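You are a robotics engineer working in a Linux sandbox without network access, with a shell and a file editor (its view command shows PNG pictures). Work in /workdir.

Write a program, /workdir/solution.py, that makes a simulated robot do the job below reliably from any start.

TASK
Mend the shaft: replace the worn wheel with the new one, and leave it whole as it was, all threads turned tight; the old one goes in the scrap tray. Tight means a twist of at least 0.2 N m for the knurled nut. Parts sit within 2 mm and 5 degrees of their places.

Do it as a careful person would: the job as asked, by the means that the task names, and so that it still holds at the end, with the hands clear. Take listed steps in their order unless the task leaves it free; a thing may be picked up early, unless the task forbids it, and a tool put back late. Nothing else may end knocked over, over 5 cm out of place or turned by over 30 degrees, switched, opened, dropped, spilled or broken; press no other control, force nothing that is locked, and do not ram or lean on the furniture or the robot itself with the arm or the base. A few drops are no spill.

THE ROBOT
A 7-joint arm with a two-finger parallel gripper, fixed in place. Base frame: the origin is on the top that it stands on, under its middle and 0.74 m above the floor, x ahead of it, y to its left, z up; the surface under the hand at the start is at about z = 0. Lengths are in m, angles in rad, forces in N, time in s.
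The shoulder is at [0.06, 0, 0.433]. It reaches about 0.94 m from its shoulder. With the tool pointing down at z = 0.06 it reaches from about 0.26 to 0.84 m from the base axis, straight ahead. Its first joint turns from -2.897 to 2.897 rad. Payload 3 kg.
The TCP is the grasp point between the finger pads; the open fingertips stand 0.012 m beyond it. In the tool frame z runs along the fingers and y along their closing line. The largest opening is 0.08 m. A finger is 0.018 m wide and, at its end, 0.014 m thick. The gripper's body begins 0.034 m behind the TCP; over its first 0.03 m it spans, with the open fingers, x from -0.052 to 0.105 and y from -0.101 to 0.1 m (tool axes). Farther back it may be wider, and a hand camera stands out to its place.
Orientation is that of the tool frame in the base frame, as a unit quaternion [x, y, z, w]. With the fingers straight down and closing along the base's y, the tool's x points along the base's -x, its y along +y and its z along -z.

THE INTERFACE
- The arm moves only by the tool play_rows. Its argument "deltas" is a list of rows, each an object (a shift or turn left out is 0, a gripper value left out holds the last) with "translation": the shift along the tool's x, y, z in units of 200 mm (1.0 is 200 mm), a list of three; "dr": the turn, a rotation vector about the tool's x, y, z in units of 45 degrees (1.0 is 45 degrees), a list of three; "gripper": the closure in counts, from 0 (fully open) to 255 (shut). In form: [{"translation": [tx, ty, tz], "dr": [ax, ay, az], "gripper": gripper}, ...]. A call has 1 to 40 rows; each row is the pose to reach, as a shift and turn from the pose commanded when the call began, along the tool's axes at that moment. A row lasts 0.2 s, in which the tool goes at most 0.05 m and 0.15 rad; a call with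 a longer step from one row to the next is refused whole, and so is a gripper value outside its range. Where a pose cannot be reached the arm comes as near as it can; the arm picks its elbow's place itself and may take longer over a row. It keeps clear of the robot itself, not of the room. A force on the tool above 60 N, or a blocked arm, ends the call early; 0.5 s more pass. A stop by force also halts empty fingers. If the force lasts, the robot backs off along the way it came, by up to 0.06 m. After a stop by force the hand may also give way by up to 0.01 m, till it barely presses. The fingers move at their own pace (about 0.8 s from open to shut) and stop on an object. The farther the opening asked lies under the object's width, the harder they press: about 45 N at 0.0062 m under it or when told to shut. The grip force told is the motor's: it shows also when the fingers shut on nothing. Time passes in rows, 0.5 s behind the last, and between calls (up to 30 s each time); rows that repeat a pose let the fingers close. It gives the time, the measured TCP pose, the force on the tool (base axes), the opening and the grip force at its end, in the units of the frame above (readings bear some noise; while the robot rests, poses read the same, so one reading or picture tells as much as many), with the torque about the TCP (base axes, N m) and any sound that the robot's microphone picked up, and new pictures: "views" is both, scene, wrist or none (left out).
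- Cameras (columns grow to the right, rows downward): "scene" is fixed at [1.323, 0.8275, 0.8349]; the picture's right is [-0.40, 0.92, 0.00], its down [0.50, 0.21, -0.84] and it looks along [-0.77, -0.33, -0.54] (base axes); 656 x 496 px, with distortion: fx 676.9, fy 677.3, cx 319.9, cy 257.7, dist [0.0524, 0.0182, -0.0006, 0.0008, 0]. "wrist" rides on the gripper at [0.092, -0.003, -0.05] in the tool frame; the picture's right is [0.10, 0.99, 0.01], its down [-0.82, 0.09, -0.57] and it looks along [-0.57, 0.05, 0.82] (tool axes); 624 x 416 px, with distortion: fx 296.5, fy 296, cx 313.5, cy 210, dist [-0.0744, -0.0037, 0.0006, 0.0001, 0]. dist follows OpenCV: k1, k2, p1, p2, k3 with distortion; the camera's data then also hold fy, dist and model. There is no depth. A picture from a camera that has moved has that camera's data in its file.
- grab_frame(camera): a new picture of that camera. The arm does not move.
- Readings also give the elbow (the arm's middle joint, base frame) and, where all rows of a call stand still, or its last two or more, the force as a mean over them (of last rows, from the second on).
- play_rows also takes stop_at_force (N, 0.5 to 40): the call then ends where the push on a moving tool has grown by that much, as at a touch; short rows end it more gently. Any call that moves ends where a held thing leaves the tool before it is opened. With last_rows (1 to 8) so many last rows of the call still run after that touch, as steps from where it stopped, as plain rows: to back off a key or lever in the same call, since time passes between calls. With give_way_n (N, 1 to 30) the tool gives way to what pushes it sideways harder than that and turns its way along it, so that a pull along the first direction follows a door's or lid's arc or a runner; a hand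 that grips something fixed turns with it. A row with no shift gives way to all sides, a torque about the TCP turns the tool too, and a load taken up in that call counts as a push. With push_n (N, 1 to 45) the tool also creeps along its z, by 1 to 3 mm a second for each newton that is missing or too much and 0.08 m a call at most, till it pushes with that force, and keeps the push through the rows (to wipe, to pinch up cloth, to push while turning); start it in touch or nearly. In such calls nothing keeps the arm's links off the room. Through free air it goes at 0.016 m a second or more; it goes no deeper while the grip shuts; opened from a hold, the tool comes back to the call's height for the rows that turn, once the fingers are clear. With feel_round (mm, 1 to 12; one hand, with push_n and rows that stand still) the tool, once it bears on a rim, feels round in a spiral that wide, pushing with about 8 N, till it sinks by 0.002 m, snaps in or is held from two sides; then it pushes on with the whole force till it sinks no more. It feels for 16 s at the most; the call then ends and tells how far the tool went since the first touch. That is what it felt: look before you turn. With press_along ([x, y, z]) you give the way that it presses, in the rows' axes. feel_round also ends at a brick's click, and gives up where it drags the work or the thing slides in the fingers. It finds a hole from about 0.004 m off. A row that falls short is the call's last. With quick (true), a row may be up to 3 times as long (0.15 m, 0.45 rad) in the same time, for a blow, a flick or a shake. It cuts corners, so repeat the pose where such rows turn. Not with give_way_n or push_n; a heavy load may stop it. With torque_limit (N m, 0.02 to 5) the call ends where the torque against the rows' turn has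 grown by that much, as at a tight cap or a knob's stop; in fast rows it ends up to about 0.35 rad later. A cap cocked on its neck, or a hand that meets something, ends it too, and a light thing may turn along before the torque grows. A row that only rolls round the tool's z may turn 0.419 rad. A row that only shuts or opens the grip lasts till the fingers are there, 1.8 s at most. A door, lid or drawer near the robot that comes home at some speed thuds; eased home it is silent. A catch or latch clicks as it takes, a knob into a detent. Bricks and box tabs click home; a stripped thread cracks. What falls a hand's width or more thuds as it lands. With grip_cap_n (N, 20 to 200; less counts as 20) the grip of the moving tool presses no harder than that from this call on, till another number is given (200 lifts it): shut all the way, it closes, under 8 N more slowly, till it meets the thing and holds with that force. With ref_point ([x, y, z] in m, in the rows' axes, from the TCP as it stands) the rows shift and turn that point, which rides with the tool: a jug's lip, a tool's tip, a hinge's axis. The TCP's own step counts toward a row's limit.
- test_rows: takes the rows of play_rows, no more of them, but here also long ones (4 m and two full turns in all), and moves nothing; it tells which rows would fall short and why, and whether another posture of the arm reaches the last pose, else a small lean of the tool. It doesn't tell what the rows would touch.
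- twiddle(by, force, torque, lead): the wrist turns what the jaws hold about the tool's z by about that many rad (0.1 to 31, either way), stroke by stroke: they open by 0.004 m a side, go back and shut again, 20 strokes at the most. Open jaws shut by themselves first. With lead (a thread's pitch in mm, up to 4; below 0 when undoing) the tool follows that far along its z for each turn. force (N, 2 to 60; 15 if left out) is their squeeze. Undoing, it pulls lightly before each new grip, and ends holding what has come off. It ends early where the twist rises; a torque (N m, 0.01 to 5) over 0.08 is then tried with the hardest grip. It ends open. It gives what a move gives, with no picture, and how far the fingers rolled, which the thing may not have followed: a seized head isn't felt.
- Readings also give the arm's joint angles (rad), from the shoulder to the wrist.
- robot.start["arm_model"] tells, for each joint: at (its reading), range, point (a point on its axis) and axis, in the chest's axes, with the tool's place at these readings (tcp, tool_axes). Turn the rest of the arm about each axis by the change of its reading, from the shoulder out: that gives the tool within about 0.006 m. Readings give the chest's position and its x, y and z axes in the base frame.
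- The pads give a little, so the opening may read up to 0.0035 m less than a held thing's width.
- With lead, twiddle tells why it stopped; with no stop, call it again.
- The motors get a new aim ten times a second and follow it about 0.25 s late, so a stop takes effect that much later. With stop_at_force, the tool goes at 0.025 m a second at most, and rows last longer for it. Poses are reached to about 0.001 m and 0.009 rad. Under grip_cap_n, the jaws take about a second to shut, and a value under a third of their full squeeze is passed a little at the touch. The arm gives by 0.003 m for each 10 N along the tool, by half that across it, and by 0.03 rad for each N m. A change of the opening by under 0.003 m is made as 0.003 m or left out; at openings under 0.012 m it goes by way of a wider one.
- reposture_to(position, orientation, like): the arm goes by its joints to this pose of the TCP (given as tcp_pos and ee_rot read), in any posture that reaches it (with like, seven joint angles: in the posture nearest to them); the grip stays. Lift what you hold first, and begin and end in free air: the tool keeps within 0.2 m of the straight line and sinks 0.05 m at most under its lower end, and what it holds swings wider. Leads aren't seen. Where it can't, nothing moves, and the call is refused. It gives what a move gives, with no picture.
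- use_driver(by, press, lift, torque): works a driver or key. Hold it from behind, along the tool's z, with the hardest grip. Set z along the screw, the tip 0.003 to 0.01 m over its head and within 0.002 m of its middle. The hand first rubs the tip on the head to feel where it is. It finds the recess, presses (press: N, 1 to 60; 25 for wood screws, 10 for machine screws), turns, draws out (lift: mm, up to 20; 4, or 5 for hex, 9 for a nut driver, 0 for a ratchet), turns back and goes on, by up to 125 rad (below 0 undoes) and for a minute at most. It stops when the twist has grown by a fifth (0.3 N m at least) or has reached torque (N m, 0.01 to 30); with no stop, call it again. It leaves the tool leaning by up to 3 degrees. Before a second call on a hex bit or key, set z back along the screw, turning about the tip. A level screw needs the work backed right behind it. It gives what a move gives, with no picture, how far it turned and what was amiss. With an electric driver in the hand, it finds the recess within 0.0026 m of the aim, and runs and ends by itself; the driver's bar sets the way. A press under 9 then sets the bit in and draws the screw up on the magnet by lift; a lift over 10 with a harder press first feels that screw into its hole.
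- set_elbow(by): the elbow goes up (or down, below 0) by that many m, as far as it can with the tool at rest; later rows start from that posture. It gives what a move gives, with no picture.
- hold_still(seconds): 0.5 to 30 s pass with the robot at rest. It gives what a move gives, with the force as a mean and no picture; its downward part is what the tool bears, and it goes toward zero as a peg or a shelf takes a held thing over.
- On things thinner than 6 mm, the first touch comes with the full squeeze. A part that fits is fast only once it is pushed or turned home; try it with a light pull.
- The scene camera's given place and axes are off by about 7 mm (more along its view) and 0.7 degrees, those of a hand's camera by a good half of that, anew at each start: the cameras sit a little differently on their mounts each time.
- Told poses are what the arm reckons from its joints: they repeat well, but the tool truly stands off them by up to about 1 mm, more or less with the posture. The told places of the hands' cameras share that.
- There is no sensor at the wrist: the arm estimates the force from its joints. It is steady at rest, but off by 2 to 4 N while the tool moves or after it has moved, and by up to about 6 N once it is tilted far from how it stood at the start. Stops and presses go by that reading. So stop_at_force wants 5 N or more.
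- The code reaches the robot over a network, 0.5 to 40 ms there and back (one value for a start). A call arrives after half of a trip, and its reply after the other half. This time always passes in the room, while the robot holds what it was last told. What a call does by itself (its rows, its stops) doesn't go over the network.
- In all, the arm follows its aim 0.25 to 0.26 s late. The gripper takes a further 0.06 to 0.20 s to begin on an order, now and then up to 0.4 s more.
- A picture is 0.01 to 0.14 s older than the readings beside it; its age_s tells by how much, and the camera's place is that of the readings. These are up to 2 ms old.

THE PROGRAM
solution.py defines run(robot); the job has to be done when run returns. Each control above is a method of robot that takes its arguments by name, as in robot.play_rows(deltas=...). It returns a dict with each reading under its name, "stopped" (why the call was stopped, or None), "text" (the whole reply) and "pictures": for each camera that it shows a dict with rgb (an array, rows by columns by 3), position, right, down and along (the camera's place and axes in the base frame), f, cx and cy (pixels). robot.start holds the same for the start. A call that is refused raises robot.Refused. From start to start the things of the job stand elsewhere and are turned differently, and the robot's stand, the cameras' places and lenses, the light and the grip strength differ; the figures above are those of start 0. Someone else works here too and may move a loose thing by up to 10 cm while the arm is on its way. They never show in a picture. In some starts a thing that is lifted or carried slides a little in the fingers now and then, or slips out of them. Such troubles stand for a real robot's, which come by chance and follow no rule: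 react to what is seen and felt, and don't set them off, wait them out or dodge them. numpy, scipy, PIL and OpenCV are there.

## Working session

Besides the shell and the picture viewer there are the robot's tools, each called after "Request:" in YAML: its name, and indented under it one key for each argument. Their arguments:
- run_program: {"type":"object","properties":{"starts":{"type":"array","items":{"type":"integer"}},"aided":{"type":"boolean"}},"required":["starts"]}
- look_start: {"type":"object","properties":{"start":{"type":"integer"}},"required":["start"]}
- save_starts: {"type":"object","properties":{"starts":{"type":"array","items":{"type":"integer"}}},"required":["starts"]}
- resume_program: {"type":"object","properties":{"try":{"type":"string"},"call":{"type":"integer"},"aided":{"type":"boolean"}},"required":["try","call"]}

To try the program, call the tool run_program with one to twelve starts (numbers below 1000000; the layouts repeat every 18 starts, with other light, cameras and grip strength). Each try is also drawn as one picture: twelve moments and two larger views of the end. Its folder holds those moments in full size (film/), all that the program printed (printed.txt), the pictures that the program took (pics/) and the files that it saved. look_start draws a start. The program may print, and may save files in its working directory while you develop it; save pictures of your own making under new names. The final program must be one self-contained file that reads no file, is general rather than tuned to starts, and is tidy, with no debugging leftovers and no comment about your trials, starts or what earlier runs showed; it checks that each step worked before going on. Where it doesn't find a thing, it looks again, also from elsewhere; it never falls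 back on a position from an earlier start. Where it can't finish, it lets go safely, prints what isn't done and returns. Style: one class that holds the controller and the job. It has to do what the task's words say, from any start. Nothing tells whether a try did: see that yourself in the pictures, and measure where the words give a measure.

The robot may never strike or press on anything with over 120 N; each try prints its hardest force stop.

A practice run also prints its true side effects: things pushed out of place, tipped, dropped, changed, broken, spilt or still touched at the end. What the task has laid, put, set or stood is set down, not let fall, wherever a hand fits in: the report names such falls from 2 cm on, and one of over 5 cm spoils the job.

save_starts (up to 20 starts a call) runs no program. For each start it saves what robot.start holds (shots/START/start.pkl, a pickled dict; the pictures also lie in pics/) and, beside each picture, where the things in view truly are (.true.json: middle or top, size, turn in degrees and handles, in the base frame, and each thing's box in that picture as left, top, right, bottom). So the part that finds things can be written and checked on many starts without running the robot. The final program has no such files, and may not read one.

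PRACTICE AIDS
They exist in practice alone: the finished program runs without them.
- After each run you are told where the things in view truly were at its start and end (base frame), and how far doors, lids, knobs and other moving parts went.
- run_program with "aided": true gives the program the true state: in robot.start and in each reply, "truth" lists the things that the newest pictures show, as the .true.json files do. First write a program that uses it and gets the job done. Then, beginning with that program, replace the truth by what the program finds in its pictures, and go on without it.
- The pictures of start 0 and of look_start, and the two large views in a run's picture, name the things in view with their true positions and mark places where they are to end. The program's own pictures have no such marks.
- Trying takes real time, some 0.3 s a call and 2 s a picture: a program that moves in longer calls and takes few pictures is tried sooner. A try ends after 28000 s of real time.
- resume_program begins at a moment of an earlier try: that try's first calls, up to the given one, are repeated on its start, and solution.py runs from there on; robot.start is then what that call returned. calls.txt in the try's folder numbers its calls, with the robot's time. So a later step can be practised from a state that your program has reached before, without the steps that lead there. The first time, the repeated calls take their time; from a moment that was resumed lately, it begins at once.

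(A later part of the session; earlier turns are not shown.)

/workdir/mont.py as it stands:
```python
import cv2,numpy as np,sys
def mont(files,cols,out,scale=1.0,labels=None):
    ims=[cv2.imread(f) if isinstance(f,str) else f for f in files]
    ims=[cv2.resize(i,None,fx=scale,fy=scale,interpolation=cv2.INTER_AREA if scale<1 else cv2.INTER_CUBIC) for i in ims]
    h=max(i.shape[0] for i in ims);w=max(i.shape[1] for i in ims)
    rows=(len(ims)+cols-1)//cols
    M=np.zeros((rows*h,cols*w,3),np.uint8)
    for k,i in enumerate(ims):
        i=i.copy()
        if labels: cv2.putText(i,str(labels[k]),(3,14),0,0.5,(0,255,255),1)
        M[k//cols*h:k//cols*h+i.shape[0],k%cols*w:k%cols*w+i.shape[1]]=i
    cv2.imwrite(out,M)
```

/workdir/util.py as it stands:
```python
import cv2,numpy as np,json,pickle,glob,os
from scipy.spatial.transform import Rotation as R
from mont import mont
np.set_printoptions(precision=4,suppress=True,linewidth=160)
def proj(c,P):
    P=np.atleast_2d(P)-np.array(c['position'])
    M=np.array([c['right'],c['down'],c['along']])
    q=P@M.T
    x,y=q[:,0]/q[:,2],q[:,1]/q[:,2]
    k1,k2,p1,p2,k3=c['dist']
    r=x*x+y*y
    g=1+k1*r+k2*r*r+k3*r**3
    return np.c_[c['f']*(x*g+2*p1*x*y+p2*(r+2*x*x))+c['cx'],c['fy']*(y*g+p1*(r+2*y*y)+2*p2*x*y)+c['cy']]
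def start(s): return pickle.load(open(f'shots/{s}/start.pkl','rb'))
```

View /workdir/v/h.jpg

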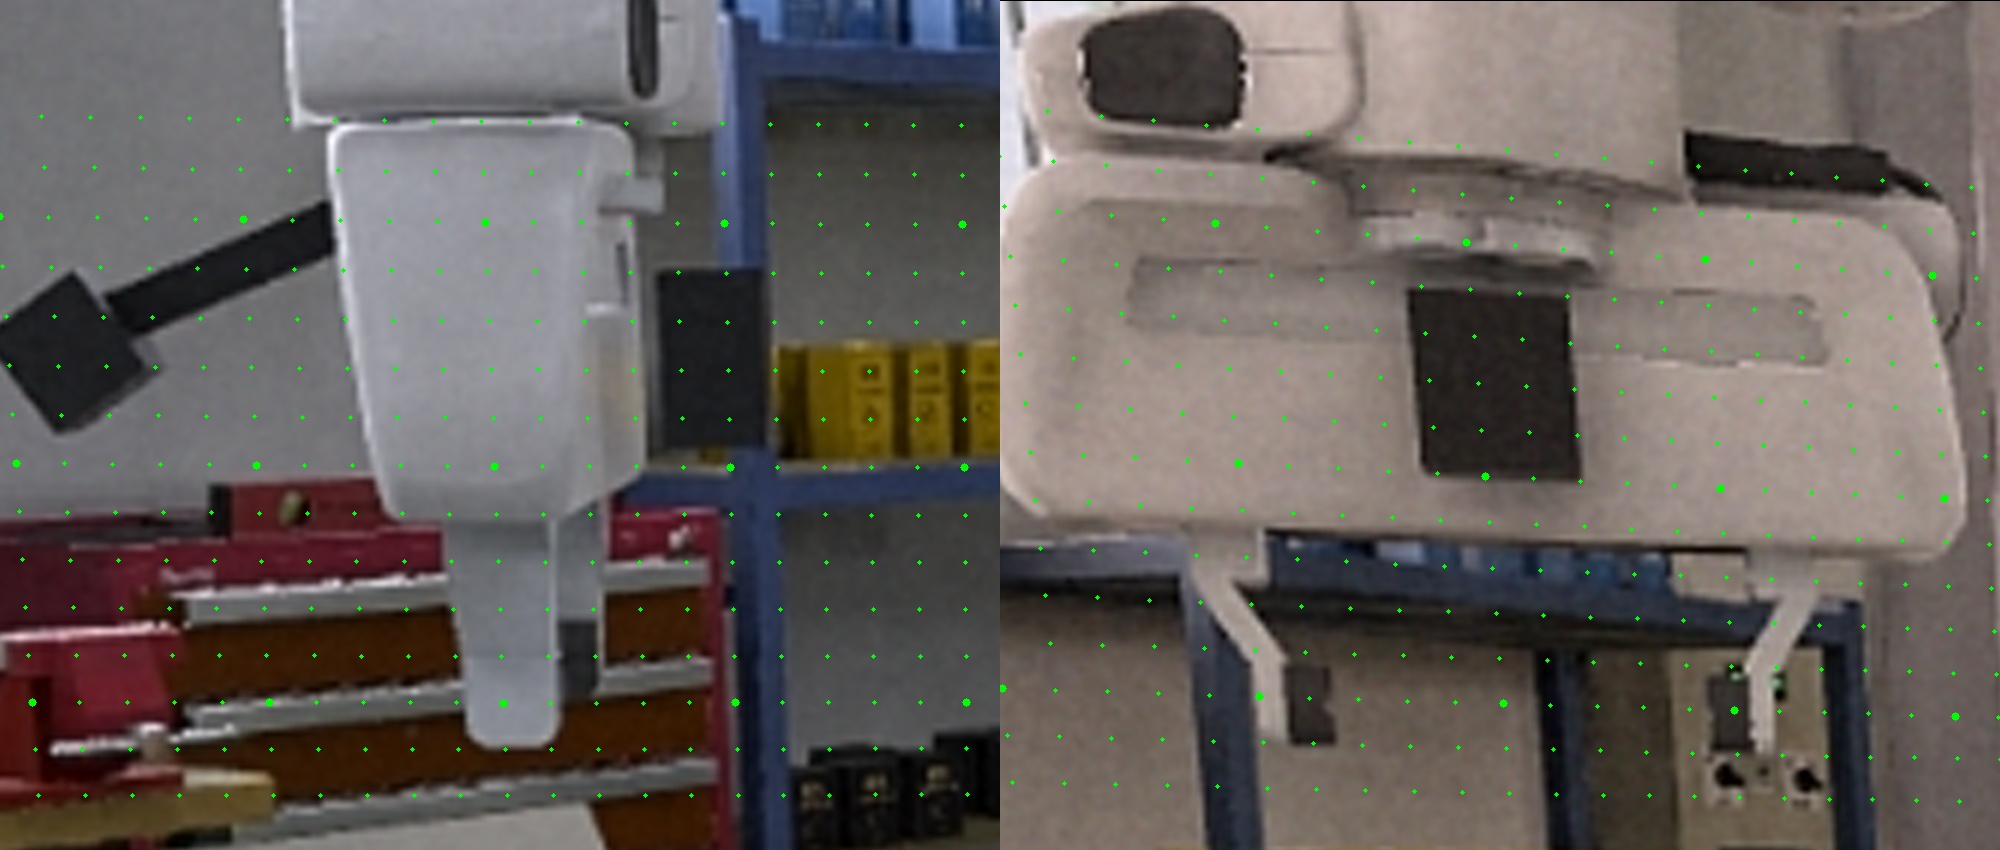

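```bash
cd /workdir; cat > base.py <<'E'
import numpy as np, pickle, time
from scipy.spatial.transform import Rotation as Rot
np.set_printoptions(precision=4,suppress=True,linewidth=160)
UP=np.array([0,0,1.])
def ori(yaw,tilt=0.):
    h=np.array([np.cos(yaw),np.sin(yaw),0])
    x=np.cos(tilt)*h+np.sin(tilt)*UP; z=np.sin(tilt)*h-np.cos(tilt)*UP
    return np.c_[x,np.cross(z,x),z]
class B:
    def __init__(s,robot):
        s.r=robot; s.take(robot.start); s.n=0
    def take(s,o):
        s.o=o; s.p=np.array(o['tcp_pos']); s.R=Rot.from_quat(o['ee_rot']).as_matrix()
        return o
    def show(s,tag):
        o=s.o
        print(tag,'t',o['clock'],'p',s.p,'F',o['contact_force'],'T',o['wrist_torque'],'w',o['gripper_width'],o['grip_force'],'j7',o['joint angles'][6],'STOP:' if o['stopped'] else '',o['stopped'] or '')
    def move(s,p,R=None,step=.04,views=None,hold=0,**kw):
        R=s.R if R is None else R
        d=s.R.T@(np.array(p)-s.p); w=Rot.from_matrix(s.R.T@R).as_rotvec()
        n=min(40-hold,int(max(np.linalg.norm(d)/step,np.linalg.norm(w)/.14))+1)
        rows=[dict(translation=list(d*k/n/.2),dr=list(w*k/n/(np.pi/4))) for k in list(range(1,n+1))+[n]*hold]
        if views: kw['views']=views
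        s.take(s.r.play_rows(deltas=rows,**kw))
        s.err=(s.p-p)*1000, Rot.from_matrix(s.R@R.T).as_rotvec()*1000
        return s.o
    def grip(s,w,**kw):
        return s.take(s.r.play_rows(deltas=[dict(gripper=int(round(255*(1-w/.08))))],**kw))
    def truth(s,name=None):
        t=s.o['truth']
        if isinstance(t,dict): t=t.get('things',t)
        if name is None: return t
        return sorted([x for x in t if x['name']==name and 'centre' in x],key=lambda x:-x['centre'][2])
E
cat base.py > solution.py; cat >> solution.py <<'E'
def run(robot):
    b=B(robot)
    print(str(robot.start['truth'])[:300])
    nut=b.truth('knurled nut')[0]; c=np.array(nut['centre'])
    az=np.arctan2(c[1],c[0]-.06)
    R0=ori(az+np.pi)
    b.move([c[0],c[1],.33],R0); print(b.err); print(b.o['text']); print(list(b.o))
    b.move(c+[0,0,.06],R0,views='both'); print(b.err)
    b.move(c+[0,0,.06],R0); print(b.err)
    b.move(c+[0,0,.06],R0); print(b.err)
    b.take(robot.hold_still(seconds=1)); b.show('hold')
    o=robot.grab_frame(camera='wrist'); print(list(o), o['text'])
    b.grip(.05); b.show('g')
    b.move(c+[0,0,.006],R0,step=.02,views='both'); print(b.err)
    b.grip(.0,grip_cap_n=20,views='both'); b.show('g')
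    b.take(robot.hold_still(seconds=1)); b.show('hold')
    for k in range(6):
        b.take(robot.twiddle(by=-12.566,force=20,lead=-1.5)); print(b.o['text']); b.show('tw')
        b.move(b.p,views='both'); print(b.truth('knurled nut'))
        if b.o['grip_force']>3: break
    b.move(b.p+[0,0,.03],views='both'); print(b.truth('knurled nut')); b.show('up')
E
```

```text
(no output)
```

Request:
run_program:
  starts: [11]
  aided: true

```text
start 11: the program ran to its end; ended at 250 s after 19 calls; force stops 0; side effects: gs nut is still touched; picture: runs/002_start11/film.png
truly, at the start (base frame, m): belt pulley middle [0.475, -0.061, 0.037], turned 167.0 degrees; brass spacer middle [0.475, -0.061, 0.051], turned 167.0 degrees; new wheel middle [0.378, 0.117, 0.005], turned 65.0 degrees; brass spacer middle [0.475, -0.061, 0.082], turned 167.0 degrees; ball bearing middle [0.475, -0.061, 0.094], turned 167.0 degrees; end collar middle [0.475, -0.061, 0.106], turned 167.0 degrees; knurled nut middle [0.475, -0.061, 0.119], turned 167.0 degrees; worn wheel middle [0.475, -0.061, 0.066], turned 167.0 degrees; scrap tray top [0.252, -0.075, 0.0], turned 174.0 degrees
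truly, at the end (base frame, m): belt pulley middle [0.475, -0.061, 0.037], turned 167.0 degrees; brass spacer middle [0.475, -0.061, 0.051], turned 167.0 degrees; new wheel middle [0.378, 0.117, 0.005], turned 65.0 degrees; brass spacer middle [0.475, -0.061, 0.082], turned 167.0 degrees; ball bearing middle [0.475, -0.061, 0.094], turned 167.0 degrees; end collar middle [0.475, -0.061, 0.106], turned 167.0 degrees; knurled nut middle [0.475, -0.061, 0.168], turned 52.0 degrees; worn wheel middle [0.475, -0.061, 0.066], turned 167.0 degrees; scrap tray top [0.252, -0.075, 0.0], turned 174.0 degrees; scrap tray middle [0.252, -0.075, 0.01], turned 174.0 degrees; leaflet middle [0.32, -0.318, 0.129], turned 171.0 degrees
171.0, 'tilt': 0, 'foot_top_z': [0.116, 0.13]}]
clock: 136.2
tcp_pos: [0.4747, -0.0613, 0.1315]
ee_rot: [0.997, -0.073, 0.002, 0.004]
contact_force: [-1.0, -0.4, -0.1]
mean force: [-0.99, -0.34, -0.1]
wrist_torque: [-0.05, -0.28, 0.02]
gripper_width: 0.0538
grip_force: 0.1
joint angles: [-0.815, 0.426, 0.51, 2.567, -0.834, 0.283, -2.527]
elbow: [0.2241, -0.115, 0.691]
chest position: [0.0002, -0.0, 0.4329]
chest axes: [[1.0, 0.0, 0.0], [0.0, 1.0, 0.0], [0.0, 0.0, 1.0]]
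fingers rolled: -12.566
strokes: 5
tw t 136.2 p [ 0.4747 -0.0613  0.1315] F [-1.0, -0.4, -0.1] T [-0.05, -0.28, 0.02] w 0.0538 0.1 j7 -2.527  
[{'name': 'knurled nut', 'centre': [0.475, -0.061, 0.126], 'size': [0.037, 0.035, 0.014], 'yaw': 171.0, 'tilt': 0, 'foot_top_z': [0.119, 0.133]}]
clock: 199.4
tcp_pos: [0.4746, -0.0614, 0.1352]
ee_rot: [0.998, -0.069, 0.009, 0.001]
contact_force: [0.4, -1.1, 0.2]
mean force: [0.43, -1.17, 0.3]
wrist_torque: [0.16, 0.06, 0.13]
gripper_width: 0.0535
grip_force: 0.0
joint angles: [-0.836, 0.415, 0.525, 2.578, -0.84, 0.271, -2.536]
elbow: [0.22, -0.115, 0.6942]
chest position: [0.0002, -0.0, 0.4329]
chest axes: [[1.0, 0.0, 0.0], [0.0, 1.0, 0.0], [0.0, 0.0, 1.0]]
fingers rolled: -12.566
strokes: 5
tw t 199.4 p [ 0.4746 -0.0614  0.1352] F [0.4, -1.1, 0.2] T [0.16, 0.06, 0.13] w 0.0535 0.0 j7 -2.536  
[{'name': 'knurled nut', 'centre': [0.475, -0.061, 0.13], 'size': [0.037, 0.035, 0.014], 'yaw': 172.0, 'tilt': 0, 'foot_top_z': [0.122, 0.137]}]
clock: 248.2
tcp_pos: [0.4745, -0.0609, 0.1433]
ee_rot: [0.896, 0.443, 0.006, -0.004]
contact_force: [-0.4, -0.9, -0.8]
wrist_torque: [0.2, -0.13, 0.01]
gripper_width: 0.0347
grip_force: 17.7
joint angles: [-1.103, 0.478, 0.771, 2.56, -0.97, 0.382, -3.517]
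elbow: [0.2011, -0.1513, 0.686]
chest position: [0.0002, -0.0, 0.4329]
chest axes: [[1.0, 0.0, 0.0], [0.0, 1.0, 0.0], [0.0, 0.0, 1.0]]
fingers rolled: -10.472
strokes: 4
stopped: it has come off its thread and is still held
tw t 248.2 p [ 0.4745 -0.0609  0.1433] F [-0.4, -0.9, -0.8] T [0.2, -0.13, 0.01] w 0.0347 17.7 j7 -3.517 STOP: it has come off its thread and is still held
[{'name': 'knurled nut', 'centre': [0.475, -0.061, 0.137], 'size': [0.037, 0.035, 0.014], 'yaw': 52.0, 'tilt': 2, 'foot_top_z': [0.129, 0.145]}]
[{'name': 'knurled nut', 'centre': [0.475, -0.061, 0.168], 'size': [0.037, 0.035, 0.014], 'yaw': 52.0, 'tilt': 2, 'foot_top_z': [0.16, 0.176]}]
up t 249.7 p [ 0.4748 -0.0609  0.1736] F [-0.1, -0.3, -1.0] T [0.18, -0.17, 0.04] w 0.0347 17.3 j7 -3.576
```

```bash
cd /workdir; ls -R runs | head -60; head -62 runs/002_start11/printed.txt | cut -c1-420; cat runs/002_start11/calls.txt | cut -c1-200; cat runs/002_start11/pics/002_wrist.json
```

```text
runs:
002_start11

runs/002_start11:
calls.txt
film
film.png
pics
printed.txt
solution.py

runs/002_start11/film:
00_0s.png
01_3s.png
02_9s.png
03_73s.png
04_74s.png
05_136s.png
06_137s.png
07_199s.png
08_200s.png
09_249s.png
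10_250s.png
11_250s.png

runs/002_start11/pics:
000_scene.json
000_scene.png
000_wrist.json
000_wrist.png
002_scene.json
002_scene.png
002_wrist.json
002_wrist.png
006_wrist.json
006_wrist.png
008_scene.json
008_scene.png
008_wrist.json
008_wrist.png
009_scene.json
009_scene.png
009_wrist.json
009_wrist.png
013_scene.json
013_scene.png
013_wrist.json
013_wrist.png
016_scene.json
016_scene.png
016_wrist.json
016_wrist.png
019_scene.json
019_scene.png
019_wrist.json
019_wrist.png
022_scene.json
022_scene.png
022_wrist.json
022_wrist.png
[{'name': 'belt pulley', 'centre': [0.475, -0.061, 0.037], 'size': [0.052, 0.052, 0.015], 'yaw': 167.0, 'tilt': 0, 'foot_top_z': [0.029, 0.044]}, {'name': 'brass spacer', 'centre': [0.475, -0.061, 0.051], 'size': [0.033, 0.033, 0.013], 'yaw': 167.0, 'tilt': 0, 'foot_top_z': [0.044, 0.058]}, {'name':
(array([-0.1,  0. , -0.3]), array([4.2827, 3.6992, 1.7599]))
clock: 2.1
tcp_pos: [0.4749, -0.061, 0.3297]
ee_rot: [0.072, 0.997, 0.002, -0.002]
contact_force: [0.8, 0.2, 0.0]
wrist_torque: [0.02, 0.02, 0.03]
gripper_width: 0.0801
grip_force: 0.0
joint angles: [0.136, -0.239, -0.288, 2.613, -0.093, 0.763, 0.066]
elbow: [0.065, -0.023, 0.759]
joints allow a turn about the tool's z of: [2.094, -4.363]
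chest position: [0.0002, -0.0, 0.4329]
chest axes: [[1.0, -0.0001, 0.0], [0.0001, 1.0, 0.0], [0.0, 0.0, 1.0]]
['stopped', 'text', 'clock', 'tcp_pos', 'ee_rot', 'contact_force', 'wrist_torque', 'gripper_width', 'grip_force', 'joint angles', 'elbow', "joints allow a turn about the tool's z of", 'chest position', 'chest axes', 'truth', 'pictures']
(array([ 0.8, -0.7,  0. ]), array([-4.1368, -1.7037,  1.7599]))
(array([0.3, 0.6, 0. ]), array([-4.1368, -1.7037,  1.7599]))
(array([-0.4,  0.3, -0.1]), array([ 3.8437, -2.2864, -8.2145]))
hold t 6.5 p [ 0.4747 -0.0606  0.1789] F [0.9, -0.2, 1.5] T [0.1, -0.01, 0.23] w 0.0801 0.1 j7 -0.115  
['stopped', 'text', 'taken', 'truth', 'pictures'] taken
g t 7.6 p [ 0.4746 -0.0606  0.1789] F [0.8, -0.2, 1.6] T [0.1, -0.02, 0.24] w 0.0501 0.0 j7 -0.115  
(array([ 0.5, -0.3, -0.2]), array([6.1323, 1.5579, 1.7599]))
g t 10.3 p [ 0.4755 -0.0617  0.1248] F [-0.2, -0.7, 0.0] T [0.1, -0.16, 0.06] w 0.0353 17.4 j7 -0.213  
hold t 11.8 p [ 0.4755 -0.0617  0.1248] F [-0.1, -0.4, -0.1] T [0.1, -0.15, 0.05] w 0.0353 18.0 j7 -0.213  
clock: 72.8
tcp_pos: [0.4744, -0.0613, 0.1281]
ee_rot: [0.997, -0.079, -0.001, 0.0]
contact_force: [-0.1, 0.6, 0.5]
mean force: [-0.04, 0.61, 0.53]
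wrist_torque: [-0.07, -0.08, 0.19]
gripper_width: 0.0546
grip_force: 0.2
joint angles: [-0.787, 0.431, 0.483, 2.566, -0.803, 0.274, -2.543]
elbow: [0.2269, -0.1129, 0.6899]
chest position: [0.0002, -0.0, 0.4329]
chest axes: [[1.0, 0.0, 0.0], [0.0, 1.0, 0.0], [0.0, 0.0, 1.0]]
fingers rolled: -12.566
strokes: 6
tw t 72.8 p [ 0.4744 -0.0613  0.1281] F [-0.1, 0.6, 0.5] T [-0.07, -0.08, 0.19] w 0.0546 0.2 j7 -2.543  
[{'name': 'knurled nut', 'centre': [0.475, -0.061, 0.123], 'size': [0.037, 0.035, 0.014], 'yaw': 171.0, 'tilt': 0, 'foot_top_z': [0.116, 0.13]}]
clock: 136.2
tcp_pos: [0.4747, -0.0613, 0.1315]
ee_rot: [0.997, -0.073, 0.002, 0.004]
contact_force: [-1.0, -0.4, -0.1]
mean force: [-0.99, -0.34, -0.1]
wrist_torque: [-0.05, -0.28, 0.02]
gripper_width: 0.0538
grip_force: 0.1
joint angles: [-0.815, 0.426, 0.51, 2.567, -0.834, 0.283, -2.527]
elbow: [0.2241, -0.115, 0.691]
chest position: [0.0002, -0.0, 0.4329]
chest axes: [[1.0, 0.0, 0.0], [0.0, 1.0, 0.0], [0.0, 0.0, 1.0]]
fingers rolled: -12.566
strokes: 5
tw t 136.2 p [ 0.4747 -0.0613  0.1315] F [-1.0, -0.4, -0.1] T [-0.05, -0.28, 0.02] w 0.0538 0.1 j7 -2.527  
[{'name': 'knurled nut', 'centre': [0.475, -0.061, 0.126], 'size': [0.037, 0.035, 0.014], 'yaw': 171.0, 'tilt': 0, 'foot_top_z': [0.119, 0.133]}]
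clock: 199.4
tcp_pos: [0.4746, -0.0614, 0.1352]
ee_rot: [0.998, -0.069, 0.009, 0.001]
contact_force: [0.4, -1.1, 0.2]
mean force: [0.43, -1.17, 0.3]
wrist_torque: [0.16, 0.06, 0.13]
1 2.1 s play_rows
2 3.4 s play_rows
3 4.2 s play_rows
4 4.9 s play_rows
5 6.5 s hold_still
6 6.5 s grab_frame
7 7.6 s play_rows
8 8.8 s play_rows
9 10.3 s play_rows
10 11.8 s hold_still
11 72.8 s twiddle
12 73.6 s play_rows
13 136.2 s twiddle
14 137.0 s play_rows
15 199.4 s twiddle
16 200.2 s play_rows
17 248.2 s twiddle
18 249.0 s play_rows
19 249.7 s play_rows
{"position": [0.3863, -0.0502, 0.2283], "right": [0.1236, 0.9881, -0.0913], "down": [0.8585, -0.0602, 0.5093], "along": [0.4977, -0.1413, -0.8558], "f": 210.2, "cx": 328.8, "cy": 205.2, "fy": 211.0, "dist": [-0.0549, 0.002, -0.0013, -0.0016, 0], "model": "radial", "age_s": 0.042}
```

View /workdir/runs/002_start11/film.png

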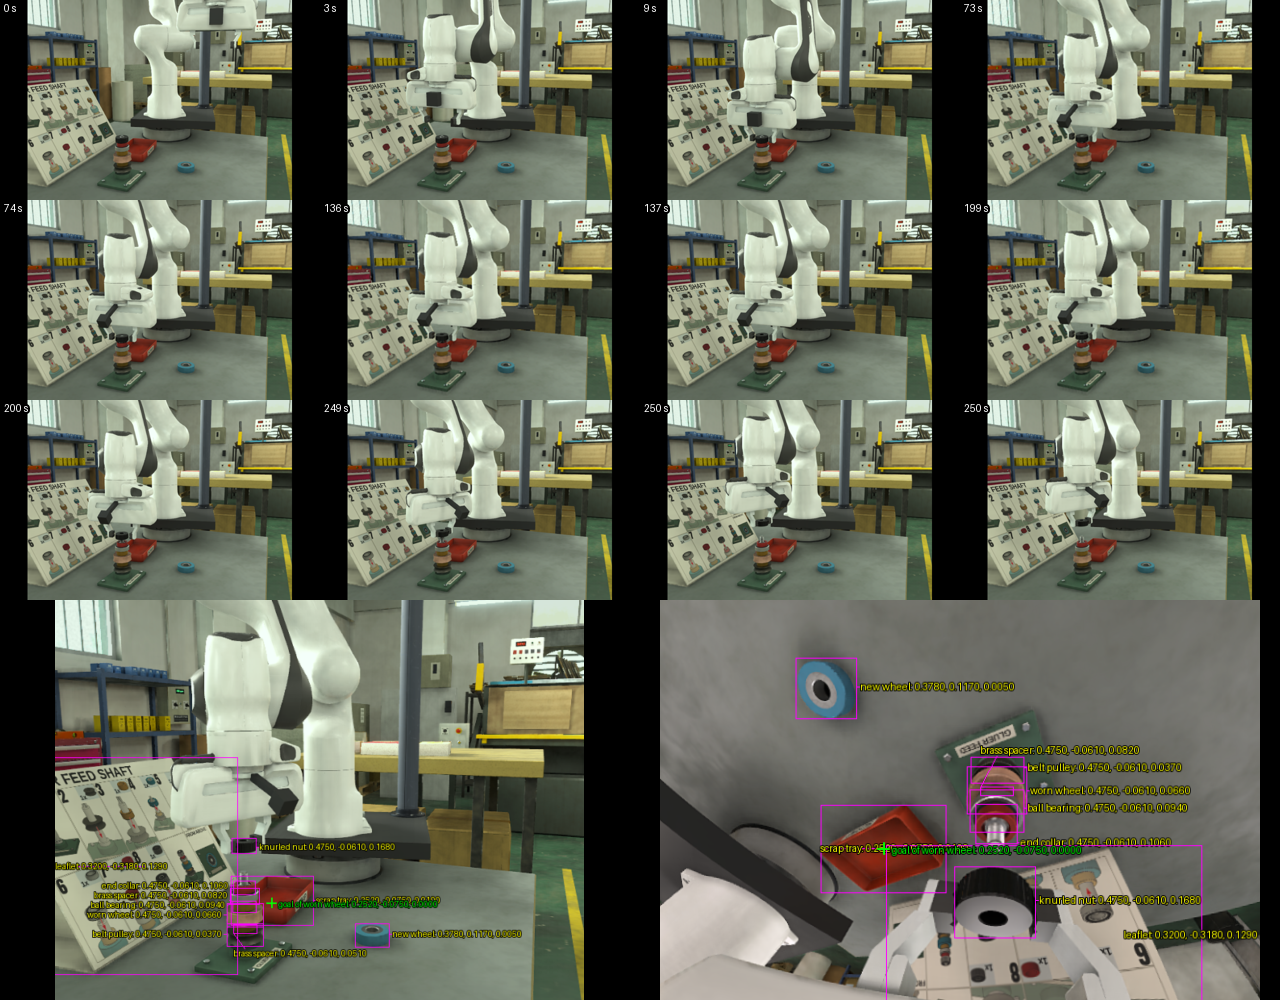

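```bash
cd /workdir; cat base.py > solution.py; cat >> solution.py <<'E'
def run(robot):
    b=B(robot)
    R0=ori(np.pi+.3)
    b.move([.475,0.05,.25],R0)
    def rel(t=(0,0,0),r=(0,0,0),n=1,**kw):
        b.take(robot.play_rows(deltas=[dict(translation=list(np.array(t)/.2),dr=list(np.array(r)/(np.pi/4)))]*n,**kw))
        print(t,r,np.round(R0.T@(b.p-p0)*1000,2),np.round(Rot.from_matrix(R0.T@b.R).as_rotvec()*1000,1),b.p,b.o['ee_rot'],b.o['contact_force'])
    p0=np.array([.475,0.05,.25])
    rel();rel()
    for k in range(12): rel((.0002,0,0))
    for k in range(8): rel((-.0002,0,0))
    for k in range(8): rel((0,0,.0003))
    for k in range(10): rel(r=(.002,0,0))
    for k in range(5): rel(r=(-.004,0,0))
    for k in range(3):
        rel((0,0,.02)); rel((0,0,-.02))
    o=robot.test_rows(deltas=[dict(translation=[-3,0,0])]); print(o)
    o=robot.test_rows(deltas=[dict(translation=[-.5,0,0])]); print(o)
E
```

```text
(no output)
```

Request:
run_program:
  starts: [11]
  aided: true

```text
start 11: the program ran to its end; ended at 39 s after 54 calls; force stops 0; side effects: none; picture: runs/003_start11/film.png
truly, at the start (base frame, m): belt pulley middle [0.475, -0.061, 0.037], turned 167.0 degrees; brass spacer middle [0.475, -0.061, 0.051], turned 167.0 degrees; new wheel middle [0.378, 0.117, 0.005], turned 65.0 degrees; brass spacer middle [0.475, -0.061, 0.082], turned 167.0 degrees; ball bearing middle [0.475, -0.061, 0.094], turned 167.0 degrees; end collar middle [0.475, -0.061, 0.106], turned 167.0 degrees; knurled nut middle [0.475, -0.061, 0.119], turned 167.0 degrees; worn wheel middle [0.475, -0.061, 0.066], turned 167.0 degrees; scrap tray top [0.252, -0.075, 0.0], turned 174.0 degrees
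truly, at the end (base frame, m): belt pulley middle [0.475, -0.061, 0.037], turned 167.0 degrees; brass spacer middle [0.475, -0.061, 0.051], turned 167.0 degrees; new wheel middle [0.378, 0.117, 0.005], turned 65.0 degrees; brass spacer middle [0.475, -0.061, 0.082], turned 167.0 degrees; ball bearing middle [0.475, -0.061, 0.094], turned 167.0 degrees; end collar middle [0.475, -0.061, 0.106], turned 167.0 degrees; knurled nut middle [0.475, -0.061, 0.119], turned 167.0 degrees; worn wheel middle [0.475, -0.061, 0.066], turned 167.0 degrees; scrap tray top [0.252, -0.075, 0.0], turned 174.0 degrees; scrap tray middle [0.252, -0.075, 0.01], turned 174.0 degrees; leaflet middle [0.32, -0.318, 0.129], turned 171.0 degrees
7.0, 'tilt': 0, 'foot_top_z': [0.089, 0.1]}, {'name': 'end collar', 'centre': [0.475, -0.061, 0.106], 'size': [0.03, 0.03, 0.012], 'yaw': 167.0, 'tilt': 0, 'foot_top_z': [0.1, 0.112]}, {'name': 'knurled nut', 'centre': [0.475, -0.061, 0.119], 'size': [0.037, 0.035, 0.014], 'yaw': 167.0, 'tilt': 0, 'foot_top_z': [0.112, 0.127]}, {'name': 'worn wheel', 'centre': [0.475, -0.061, 0.066], 'size': [0.052, 0.052, 0.017], 'yaw': 167.0, 'tilt': 0, 'foot_top_z': [0.058, 0.075]}, {'name': 'scrap tray', 'top': [0.252, -0.075, 0.0], 'size': [0.162, 0.093], 'yaw': 174.0}, {'name': 'scrap tray', 'centre': [0.252, -0.075, 0.01], 'size': [0.174, 0.104, 0.028], 'yaw': 174.0, 'tilt': 0, 'foot_top_z': [-0.004, 0.025]}, {'name': 'leaflet', 'centre': [0.32, -0.318, 0.129], 'size': [0.422, 0.193, 0.266], 'yaw': 171.0, 'tilt': 0, 'foot_top_z': [-0.004, 0.263]}], 'pictures': {}}
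{'stopped': None, 'text': 'every row is in reach', 'every row is in reach': '', 'truth': [{'name': 'belt pulley', 'centre': [0.475, -0.061, 0.037], 'size': [0.052, 0.052, 0.015], 'yaw': 167.0, 'tilt': 0, 'foot_top_z': [0.029, 0.044]}, {'name': 'brass spacer', 'centre': [0.475, -0.061, 0.051], 'size': [0.033, 0.033, 0.013], 'yaw': 167.0, 'tilt': 0, 'foot_top_z': [0.044, 0.058]}, {'name': 'new wheel', 'centre': [0.378, 0.117, 0.005], 'size': [0.054, 0.054, 0.017], 'yaw': 65.0, 'tilt': 0, 'foot_top_z': [-0.004, 0.013]}, {'name': 'brass spacer', 'centre': [0.475, -0.061, 0.082], 'size': [0.033, 0.033, 0.013], 'yaw': 167.0, 'tilt': 0, 'foot_top_z': [0.075, 0.089]}, {'name': 'ball bearing', 'centre': [0.475, -0.061, 0.094], 'size': [0.04, 0.04, 0.012], 'yaw': 167.0, 'tilt': 0, 'foot_top_z': [0.089, 0.1]}, {'name': 'end collar', 'centre': [0.475, -0.061, 0.106], 'size': [0.03, 0.03, 0.012], 'yaw': 167.0, 'tilt': 0, 'foot_top_z': [0.1, 0.112]}, {'name': 'knurled nut', 'centre': [0.475, -0.061, 0.119], 'size': [0.037, 0.035, 0.014], 'yaw': 167.0, 'tilt': 0, 'foot_top_z': [0.112, 0.127]}, {'name': 'worn wheel', 'centre': [0.475, -0.061, 0.066], 'size': [0.052, 0.052, 0.017], 'yaw': 167.0, 'tilt': 0, 'foot_top_z': [0.058, 0.075]}, {'name': 'scrap tray', 'top': [0.252, -0.075, 0.0], 'size': [0.162, 0.093], 'yaw': 174.0}, {'name': 'scrap tray', 'centre': [0.252, -0.075, 0.01], 'size': [0.174, 0.104, 0.028], 'yaw': 174.0, 'tilt': 0, 'foot_top_z': [-0.004, 0.025]}, {'name': 'leaflet', 'centre': [0.32, -0.318, 0.129], 'size': [0.422, 0.193, 0.266], 'yaw': 171.0, 'tilt': 0, 'foot_top_z': [-0.004, 0.263]}], 'pictures': {}}
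```

```bash
cd /workdir; head -34 runs/003*/printed.txt | cut -c1-200
```

```text
(0, 0, 0) (0, 0, 0) [0.11 0.66 0.4 ] [-1.7 -2.3 -1. ] [0.4747 0.0506 0.2496] [-0.15, 0.989, 0.001, 0.001] [0.5, -0.6, 0.0]
(0, 0, 0) (0, 0, 0) [0.11 0.66 0.4 ] [-1.7 -2.3 -1. ] [0.4747 0.0506 0.2496] [-0.15, 0.989, 0.001, 0.001] [0.5, -0.5, 0.0]
(0.0002, 0, 0) (0, 0, 0) [0.11 0.66 0.4 ] [-1.7 -2.3 -1. ] [0.4747 0.0506 0.2496] [-0.15, 0.989, 0.001, 0.001] [0.5, -0.5, 0.0]
(0.0002, 0, 0) (0, 0, 0) [0.11 0.66 0.4 ] [-1.7 -2.3 -1. ] [0.4747 0.0506 0.2496] [-0.15, 0.989, 0.001, 0.001] [0.5, -0.6, 0.1]
(0.0002, 0, 0) (0, 0, 0) [0.11 0.66 0.4 ] [-1.7 -2.3 -1. ] [0.4747 0.0506 0.2496] [-0.15, 0.989, 0.001, 0.001] [0.5, -0.5, 0.0]
(0.0002, 0, 0) (0, 0, 0) [0.11 0.66 0.4 ] [-1.7 -2.3 -1. ] [0.4747 0.0506 0.2496] [-0.15, 0.989, 0.001, 0.001] [0.5, -0.5, 0.0]
(0.0002, 0, 0) (0, 0, 0) [0.11 0.66 0.4 ] [-1.7 -2.3 -1. ] [0.4747 0.0506 0.2496] [-0.15, 0.989, 0.001, 0.001] [0.5, -0.5, 0.0]
(0.0002, 0, 0) (0, 0, 0) [1.15 0.67 0.6 ] [-1.7 -2.3 -1. ] [0.4737 0.0503 0.2494] [-0.15, 0.989, 0.001, 0.001] [0.6, -0.4, 0.0]
(0.0002, 0, 0) (0, 0, 0) [1.15 0.67 0.7 ] [-1.7 -2.3 -1. ] [0.4737 0.0503 0.2493] [-0.15, 0.989, 0.001, 0.001] [0.6, -0.4, -0.1]
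(0.0002, 0, 0) (0, 0, 0) [1.15 0.67 0.6 ] [-1.7 -2.3 -1. ] [0.4737 0.0503 0.2494] [-0.15, 0.989, 0.001, 0.001] [0.6, -0.4, -0.1]
(0.0002, 0, 0) (0, 0, 0) [1.15 0.67 0.6 ] [-1.7 -2.3 -1. ] [0.4737 0.0503 0.2494] [-0.15, 0.989, 0.001, 0.001] [0.6, -0.4, 0.0]
(0.0002, 0, 0) (0, 0, 0) [1.15 0.67 0.6 ] [-1.7 -2.3 -1. ] [0.4737 0.0503 0.2494] [-0.15, 0.989, 0.001, 0.001] [0.6, -0.4, -0.1]
(0.0002, 0, 0) (0, 0, 0) [ 2.02 -0.11  0.4 ] [-1.7 -2.3 -1. ] [0.4731 0.0493 0.2496] [-0.15, 0.989, 0.001, 0.001] [0.9, -0.9, 0.2]
(0.0002, 0, 0) (0, 0, 0) [ 2.02 -0.11  0.5 ] [-1.7 -2.3 -1. ] [0.4731 0.0493 0.2495] [-0.15, 0.989, 0.001, 0.001] [0.8, -0.9, 0.3]
(-0.0002, 0, 0) (0, 0, 0) [ 2.12 -0.08  0.5 ] [-1.7 -2.3 -1. ] [0.473  0.0493 0.2495] [-0.15, 0.989, 0.001, 0.001] [0.8, -0.9, 0.3]
(-0.0002, 0, 0) (0, 0, 0) [ 2.12 -0.08  0.5 ] [-1.7 -2.3 -1. ] [0.473  0.0493 0.2495] [-0.15, 0.989, 0.001, 0.001] [0.9, -0.9, 0.3]
(-0.0002, 0, 0) (0, 0, 0) [ 2.02 -0.11  0.4 ] [-1.7 -2.3 -1. ] [0.4731 0.0493 0.2496] [-0.15, 0.989, 0.001, 0.001] [0.8, -0.9, 0.2]
(-0.0002, 0, 0) (0, 0, 0) [1.46 0.35 0.6 ] [-1.7 -2.3 -1. ] [0.4735 0.0499 0.2494] [-0.15, 0.989, 0.001, 0.001] [0.5, -1.1, 0.3]
(-0.0002, 0, 0) (0, 0, 0) [1.49 0.25 0.5 ] [-1.7 -2.3 -1. ] [0.4735 0.0498 0.2495] [-0.15, 0.989, 0.001, 0.001] [0.6, -1.1, 0.3]
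(-0.0002, 0, 0) (0, 0, 0) [1.49 0.25 0.5 ] [-1.7 -2.3 -1. ] [0.4735 0.0498 0.2495] [-0.15, 0.989, 0.001, 0.001] [0.5, -1.1, 0.3]
(-0.0002, 0, 0) (0, 0, 0) [0.48 0.15 0.3 ] [-1.7 -2.3 -1. ] [0.4745 0.05   0.2497] [-0.15, 0.989, 0.001, 0.001] [0.4, -1.2, 0.3]
(-0.0002, 0, 0) (0, 0, 0) [0.48 0.15 0.2 ] [-1.7 -2.3 -1. ] [0.4745 0.05   0.2498] [-0.15, 0.989, 0.001, 0.001] [0.4, -1.0, 0.3]
(0, 0, 0.0003) (0, 0, 0) [0.48 0.15 0.2 ] [-1.7 -2.3 -1. ] [0.4745 0.05   0.2498] [-0.15, 0.989, 0.001, 0.001] [0.4, -1.1, 0.4]
(0, 0, 0.0003) (0, 0, 0) [0.48 0.15 0.2 ] [-1.7 -2.3 -1. ] [0.4745 0.05   0.2498] [-0.15, 0.989, 0.001, 0.001] [0.5, -1.1, 0.4]
(0, 0, 0.0003) (0, 0, 0) [0.48 0.15 0.2 ] [-1.7 -2.3 -1. ] [0.4745 0.05   0.2498] [-0.15, 0.989, 0.001, 0.001] [0.4, -1.1, 0.4]
(0, 0, 0.0003) (0, 0, 0) [0.67 0.21 1.5 ] [-1.7 -2.3 -1. ] [0.4743 0.05   0.2485] [-0.15, 0.989, 0.001, 0.001] [0.5, -1.2, 0.8]
(0, 0, 0.0003) (0, 0, 0) [0.64 0.3  1.3 ] [-1.7 -2.3 -1. ] [0.4743 0.0501 0.2487] [-0.15, 0.989, 0.001, 0.001] [0.4, -1.3, 0.8]
(0, 0, 0.0003) (0, 0, 0) [0.67 0.21 1.4 ] [-1.7 -2.3 -1. ] [0.4743 0.05   0.2486] [-0.15, 0.989, 0.001, 0.001] [0.4, -1.2, 0.8]
(0, 0, 0.0003) (0, 0, 0) [0.7  0.11 2.5 ] [-1.7 -2.3 -1. ] [0.4743 0.0499 0.2475] [-0.15, 0.989, 0.001, 0.001] [0.6, -1.1, 0.8]
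(0, 0, 0.0003) (0, 0, 0) [0.7  0.11 2.4 ] [-1.7 -2.3 -1. ] [0.4743 0.0499 0.2476] [-0.15, 0.989, 0.001, 0.001] [0.5, -1.1, 0.8]
(0, 0, 0) (0.002, 0, 0) [0.7  0.11 2.4 ] [-1.7 -2.3 -1. ] [0.4743 0.0499 0.2476] [-0.15, 0.989, 0.001, 0.001] [0.6, -1.1, 0.8]
(0, 0, 0) (0.002, 0, 0) [0.64 0.3  2.4 ] [ 5.9  0.9 -3. ] [0.4743 0.0501 0.2476] [-0.151, 0.989, -0.003, 0.0] [0.6, -1.2, 0.5]
(0, 0, 0) (0.002, 0, 0) [0.67 0.21 2.5 ] [ 5.9  0.9 -3. ] [0.4743 0.05   0.2475] [-0.151, 0.989, -0.003, 0.0] [0.7, -1.2, 0.5]
(0, 0, 0) (0.002, 0, 0) [0.67 0.21 2.5 ] [ 5.9  0.9 -3. ] [0.4743 0.05   0.2475] [-0.151, 0.989, -0.003, 0.0] [0.6, -1.2, 0.5]
```

```bash
cd /workdir; sed -n 35,54p runs/003*/printed.txt | cut -c1-420 | awk '{print substr($0,1,(NR<20)?105:420)}'; python3 -c "
from util import *
d='runs/002_start11/pics/'
mont([d+'002_wrist.png',d+'009_wrist.png',d+'022_wrist.png',sorted(glob.glob(d+'*wrist.png'))[-1]],2,'v/a.jpg',1.4)"
```

```text
(0, 0, 0) (0.002, 0, 0) [0.67 0.21 2.5 ] [ 5.9  0.9 -3. ] [0.4743 0.05   0.2475] [-0.151, 0.989, -0.003, 
(0, 0, 0) (0.002, 0, 0) [0.67 0.21 2.5 ] [ 5.9  0.9 -3. ] [0.4743 0.05   0.2475] [-0.151, 0.989, -0.003, 
(0, 0, 0) (0.002, 0, 0) [0.64 0.3  2.5 ] [15.8  2.4 -1. ] [0.4743 0.0501 0.2475] [-0.15, 0.989, -0.008, 0
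(0, 0, 0) (0.002, 0, 0) [0.64 0.3  2.5 ] [15.8  2.4 -1. ] [0.4743 0.0501 0.2475] [-0.15, 0.989, -0.008, 0
(0, 0, 0) (0.002, 0, 0) [0.64 0.3  2.5 ] [15.8  2.4 -1. ] [0.4743 0.0501 0.2475] [-0.15, 0.989, -0.008, 0
(0, 0, 0) (0.002, 0, 0) [0.64 0.3  2.5 ] [15.8  2.4 -1. ] [0.4743 0.0501 0.2475] [-0.15, 0.989, -0.008, 0
(0, 0, 0) (-0.004, 0, 0) [0.64 0.3  2.5 ] [15.8  2.4 -1. ] [0.4743 0.0501 0.2475] [-0.15, 0.989, -0.008, 
(0, 0, 0) (-0.004, 0, 0) [0.64 0.3  2.5 ] [15.8  2.4 -1. ] [0.4743 0.0501 0.2475] [-0.15, 0.989, -0.008, 
(0, 0, 0) (-0.004, 0, 0) [0.67 0.21 2.5 ] [ 5.9  0.9 -1. ] [0.4743 0.05   0.2475] [-0.15, 0.989, -0.003, 
(0, 0, 0) (-0.004, 0, 0) [0.67 0.21 2.5 ] [ 5.9  0.9 -1. ] [0.4743 0.05   0.2475] [-0.15, 0.989, -0.003, 
(0, 0, 0) (-0.004, 0, 0) [0.6  0.08 2.5 ] [-1.7 -2.3 -1. ] [0.4744 0.0499 0.2475] [-0.15, 0.989, 0.001, 0
(0, 0, 0.02) (0, 0, 0) [ 0.96  0.3  22.2 ] [-1.7 -2.3 -1. ] [0.474  0.05   0.2278] [-0.15, 0.989, 0.001, 
(0, 0, -0.02) (0, 0, 0) [1.24 0.07 3.  ] [-1.7 -2.3 -1. ] [0.4738 0.0497 0.247 ] [-0.15, 0.989, 0.001, 0.
(0, 0, 0.02) (0, 0, 0) [ 0.72 -0.3  22.5 ] [-1.7 -2.3 -1. ] [0.4744 0.0495 0.2275] [-0.15, 0.989, 0.001, 
(0, 0, -0.02) (0, 0, 0) [ 0.85 -0.05  2.4 ] [-1.4 -4.3 -1. ] [0.4742 0.0497 0.2476] [-0.15, 0.989, 0.001,
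(0, 0, 0.02) (0, 0, 0) [ 0.4  -0.29 22.1 ] [-1.7 -2.3 -1. ] [0.4747 0.0496 0.2279] [-0.15, 0.989, 0.001, 
(0, 0, -0.02) (0, 0, 0) [1.01 0.1  2.3 ] [-1.7 -2.3 -1. ] [0.474  0.0498 0.2477] [-0.15, 0.989, 0.001, 0.
{'stopped': None, 'text': 'would fall short: row 1 (row 1: the arm is stretched; short by 0.207 m and 0.0
{'stopped': None, 'text': 'every row is in reach', 'every row is in reach': '', 'truth': [{'name': 'belt 
```

View /workdir/v/a.jpg

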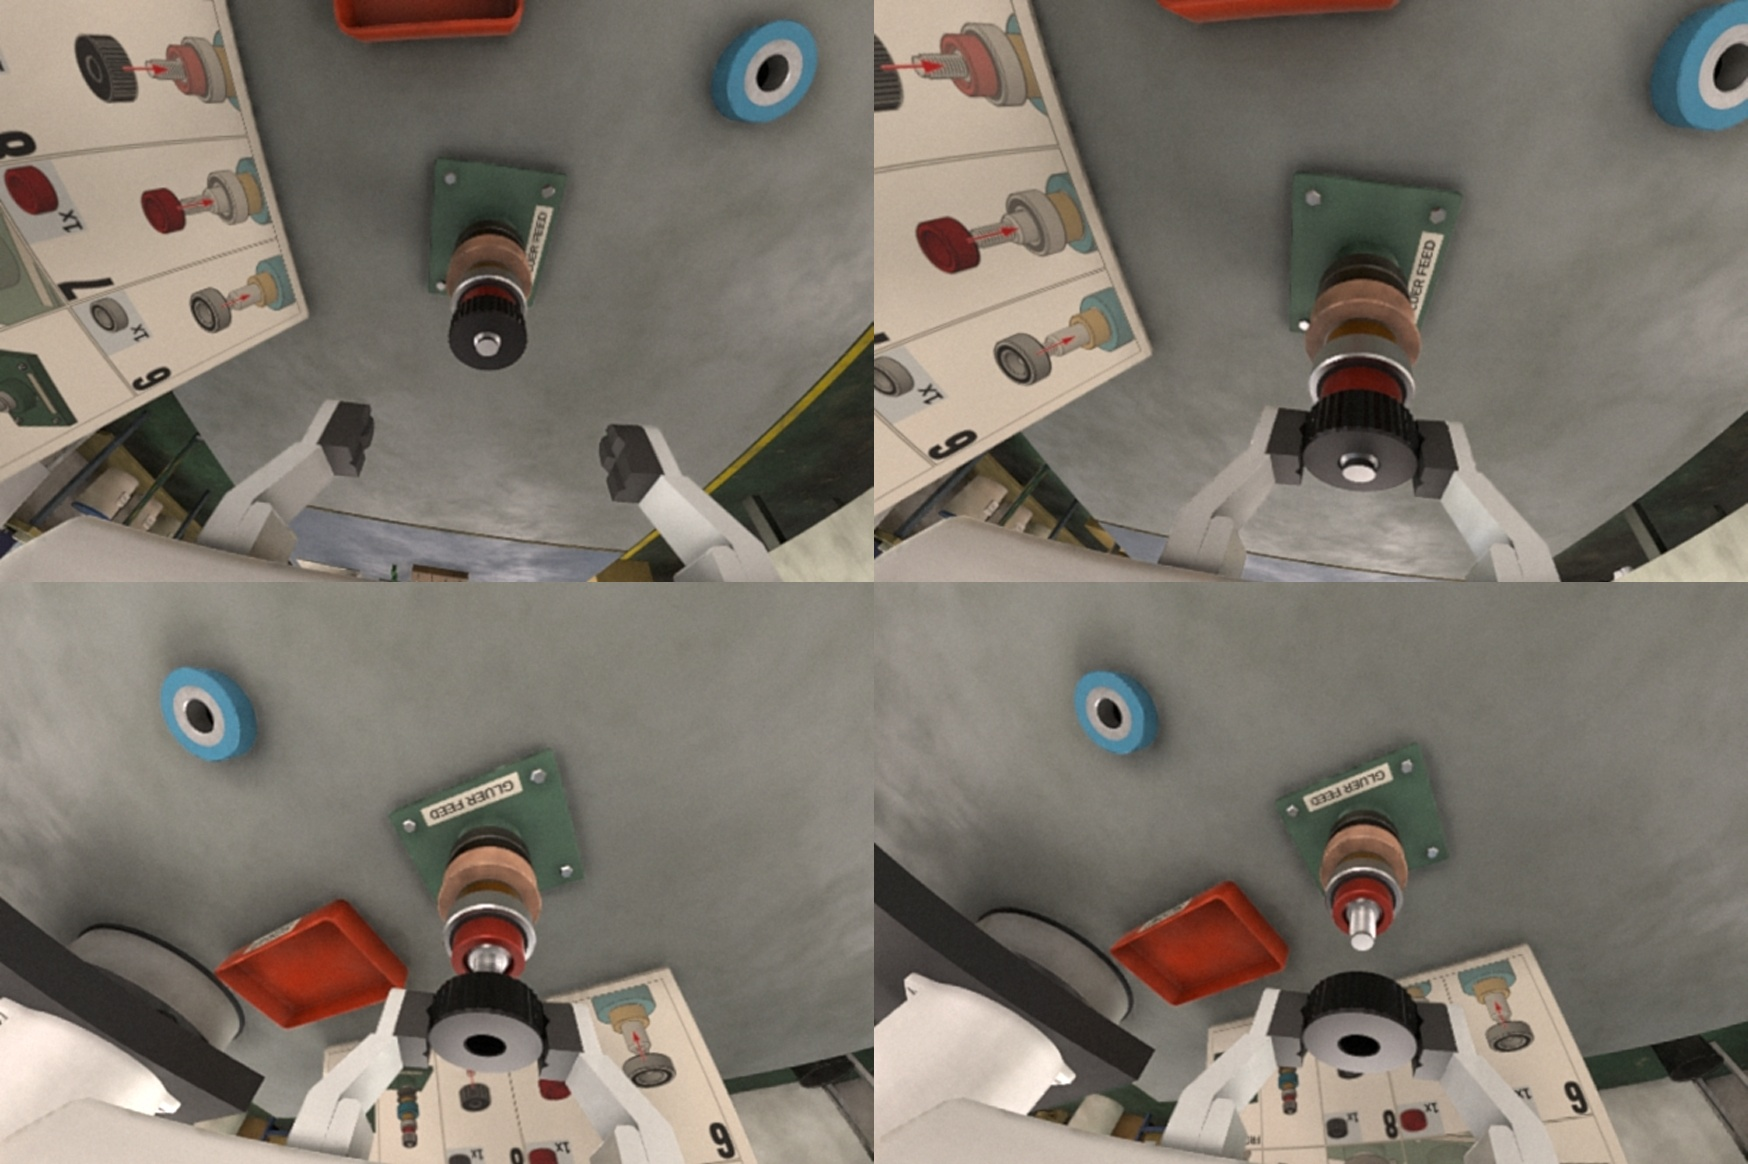

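```bash
cd /workdir; cat base.py > solution.py; cat >> solution.py <<'E'
def run(robot):
    b=B(robot)
    c=np.array([.475,-.061,0]); zt=-.004
    az=np.arctan2(c[1],c[0]-.06)
    Rv=ori(az-.3); Rt=ori(az-.3,np.pi/4); h=np.array([np.cos(az-.3),np.sin(az-.3),0])
    def T(n): 
        print('    ',[(x['centre'],x['tilt'],x['foot_top_z']) for x in b.truth(n)])
    def tcp(xy,z,tilt):
        p=np.array([xy[0],xy[1],z])
        return p+(UP*.0165-h*.002 if tilt else UP*.0135)
    def put(n,xy,z,tilt,d):
        R=Rt if tilt else Rv
        b.move(tcp(xy,.16,tilt),R); b.move(tcp(xy,z+.01,tilt),R); b.show('above')
        b.move(tcp(xy,z-.004,tilt),R,step=.002,stop_at_force=6); b.show('down')
        b.grip(d+.016); b.move(tcp(xy,z+.04,tilt),R,views='both'); T(n); b.move(tcp(xy,.16,tilt),R)
    def get(n,xy,z,tilt,d):
        R=Rt if tilt else Rv
        b.move(tcp(xy,.16,tilt),R); b.grip(d+.016,views='wrist')
        b.move(tcp(xy,z,tilt),R,stop_at_force=8,views='wrist'); b.show('at '+n)
        b.grip(0,grip_cap_n=45,views='both'); b.show('grip')
        b.move(tcp(xy,.16,tilt),R,stop_at_force=25,views='both'); b.show('up'); T(n)
    put('knurled nut',(.70,.10),zt,0,.036)
    get('end collar',c,.100,0,.03); put('end collar',(.63,.10),zt,0,.03)
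    get('ball bearing',c,.0886,1,.04); put('ball bearing',(.64,.19),zt,1,.04)
    get('brass spacer',c,.075,1,.033); put('brass spacer',(.55,.14),zt,1,.033)
    get('worn wheel',c,.058,1,.052); put('worn wheel',(.52,.05),zt,1,.052)
    b.move(tcp(c,.14,1),Rt,views='both')
    b.move(tcp(c,.14,0),Rv,views='both')
    b.move(tcp(c-h*.04,.11,0),Rv,views='both')
    b.move(tcp(c,.16,0),Rv)
E
```

```text
(no output)
```

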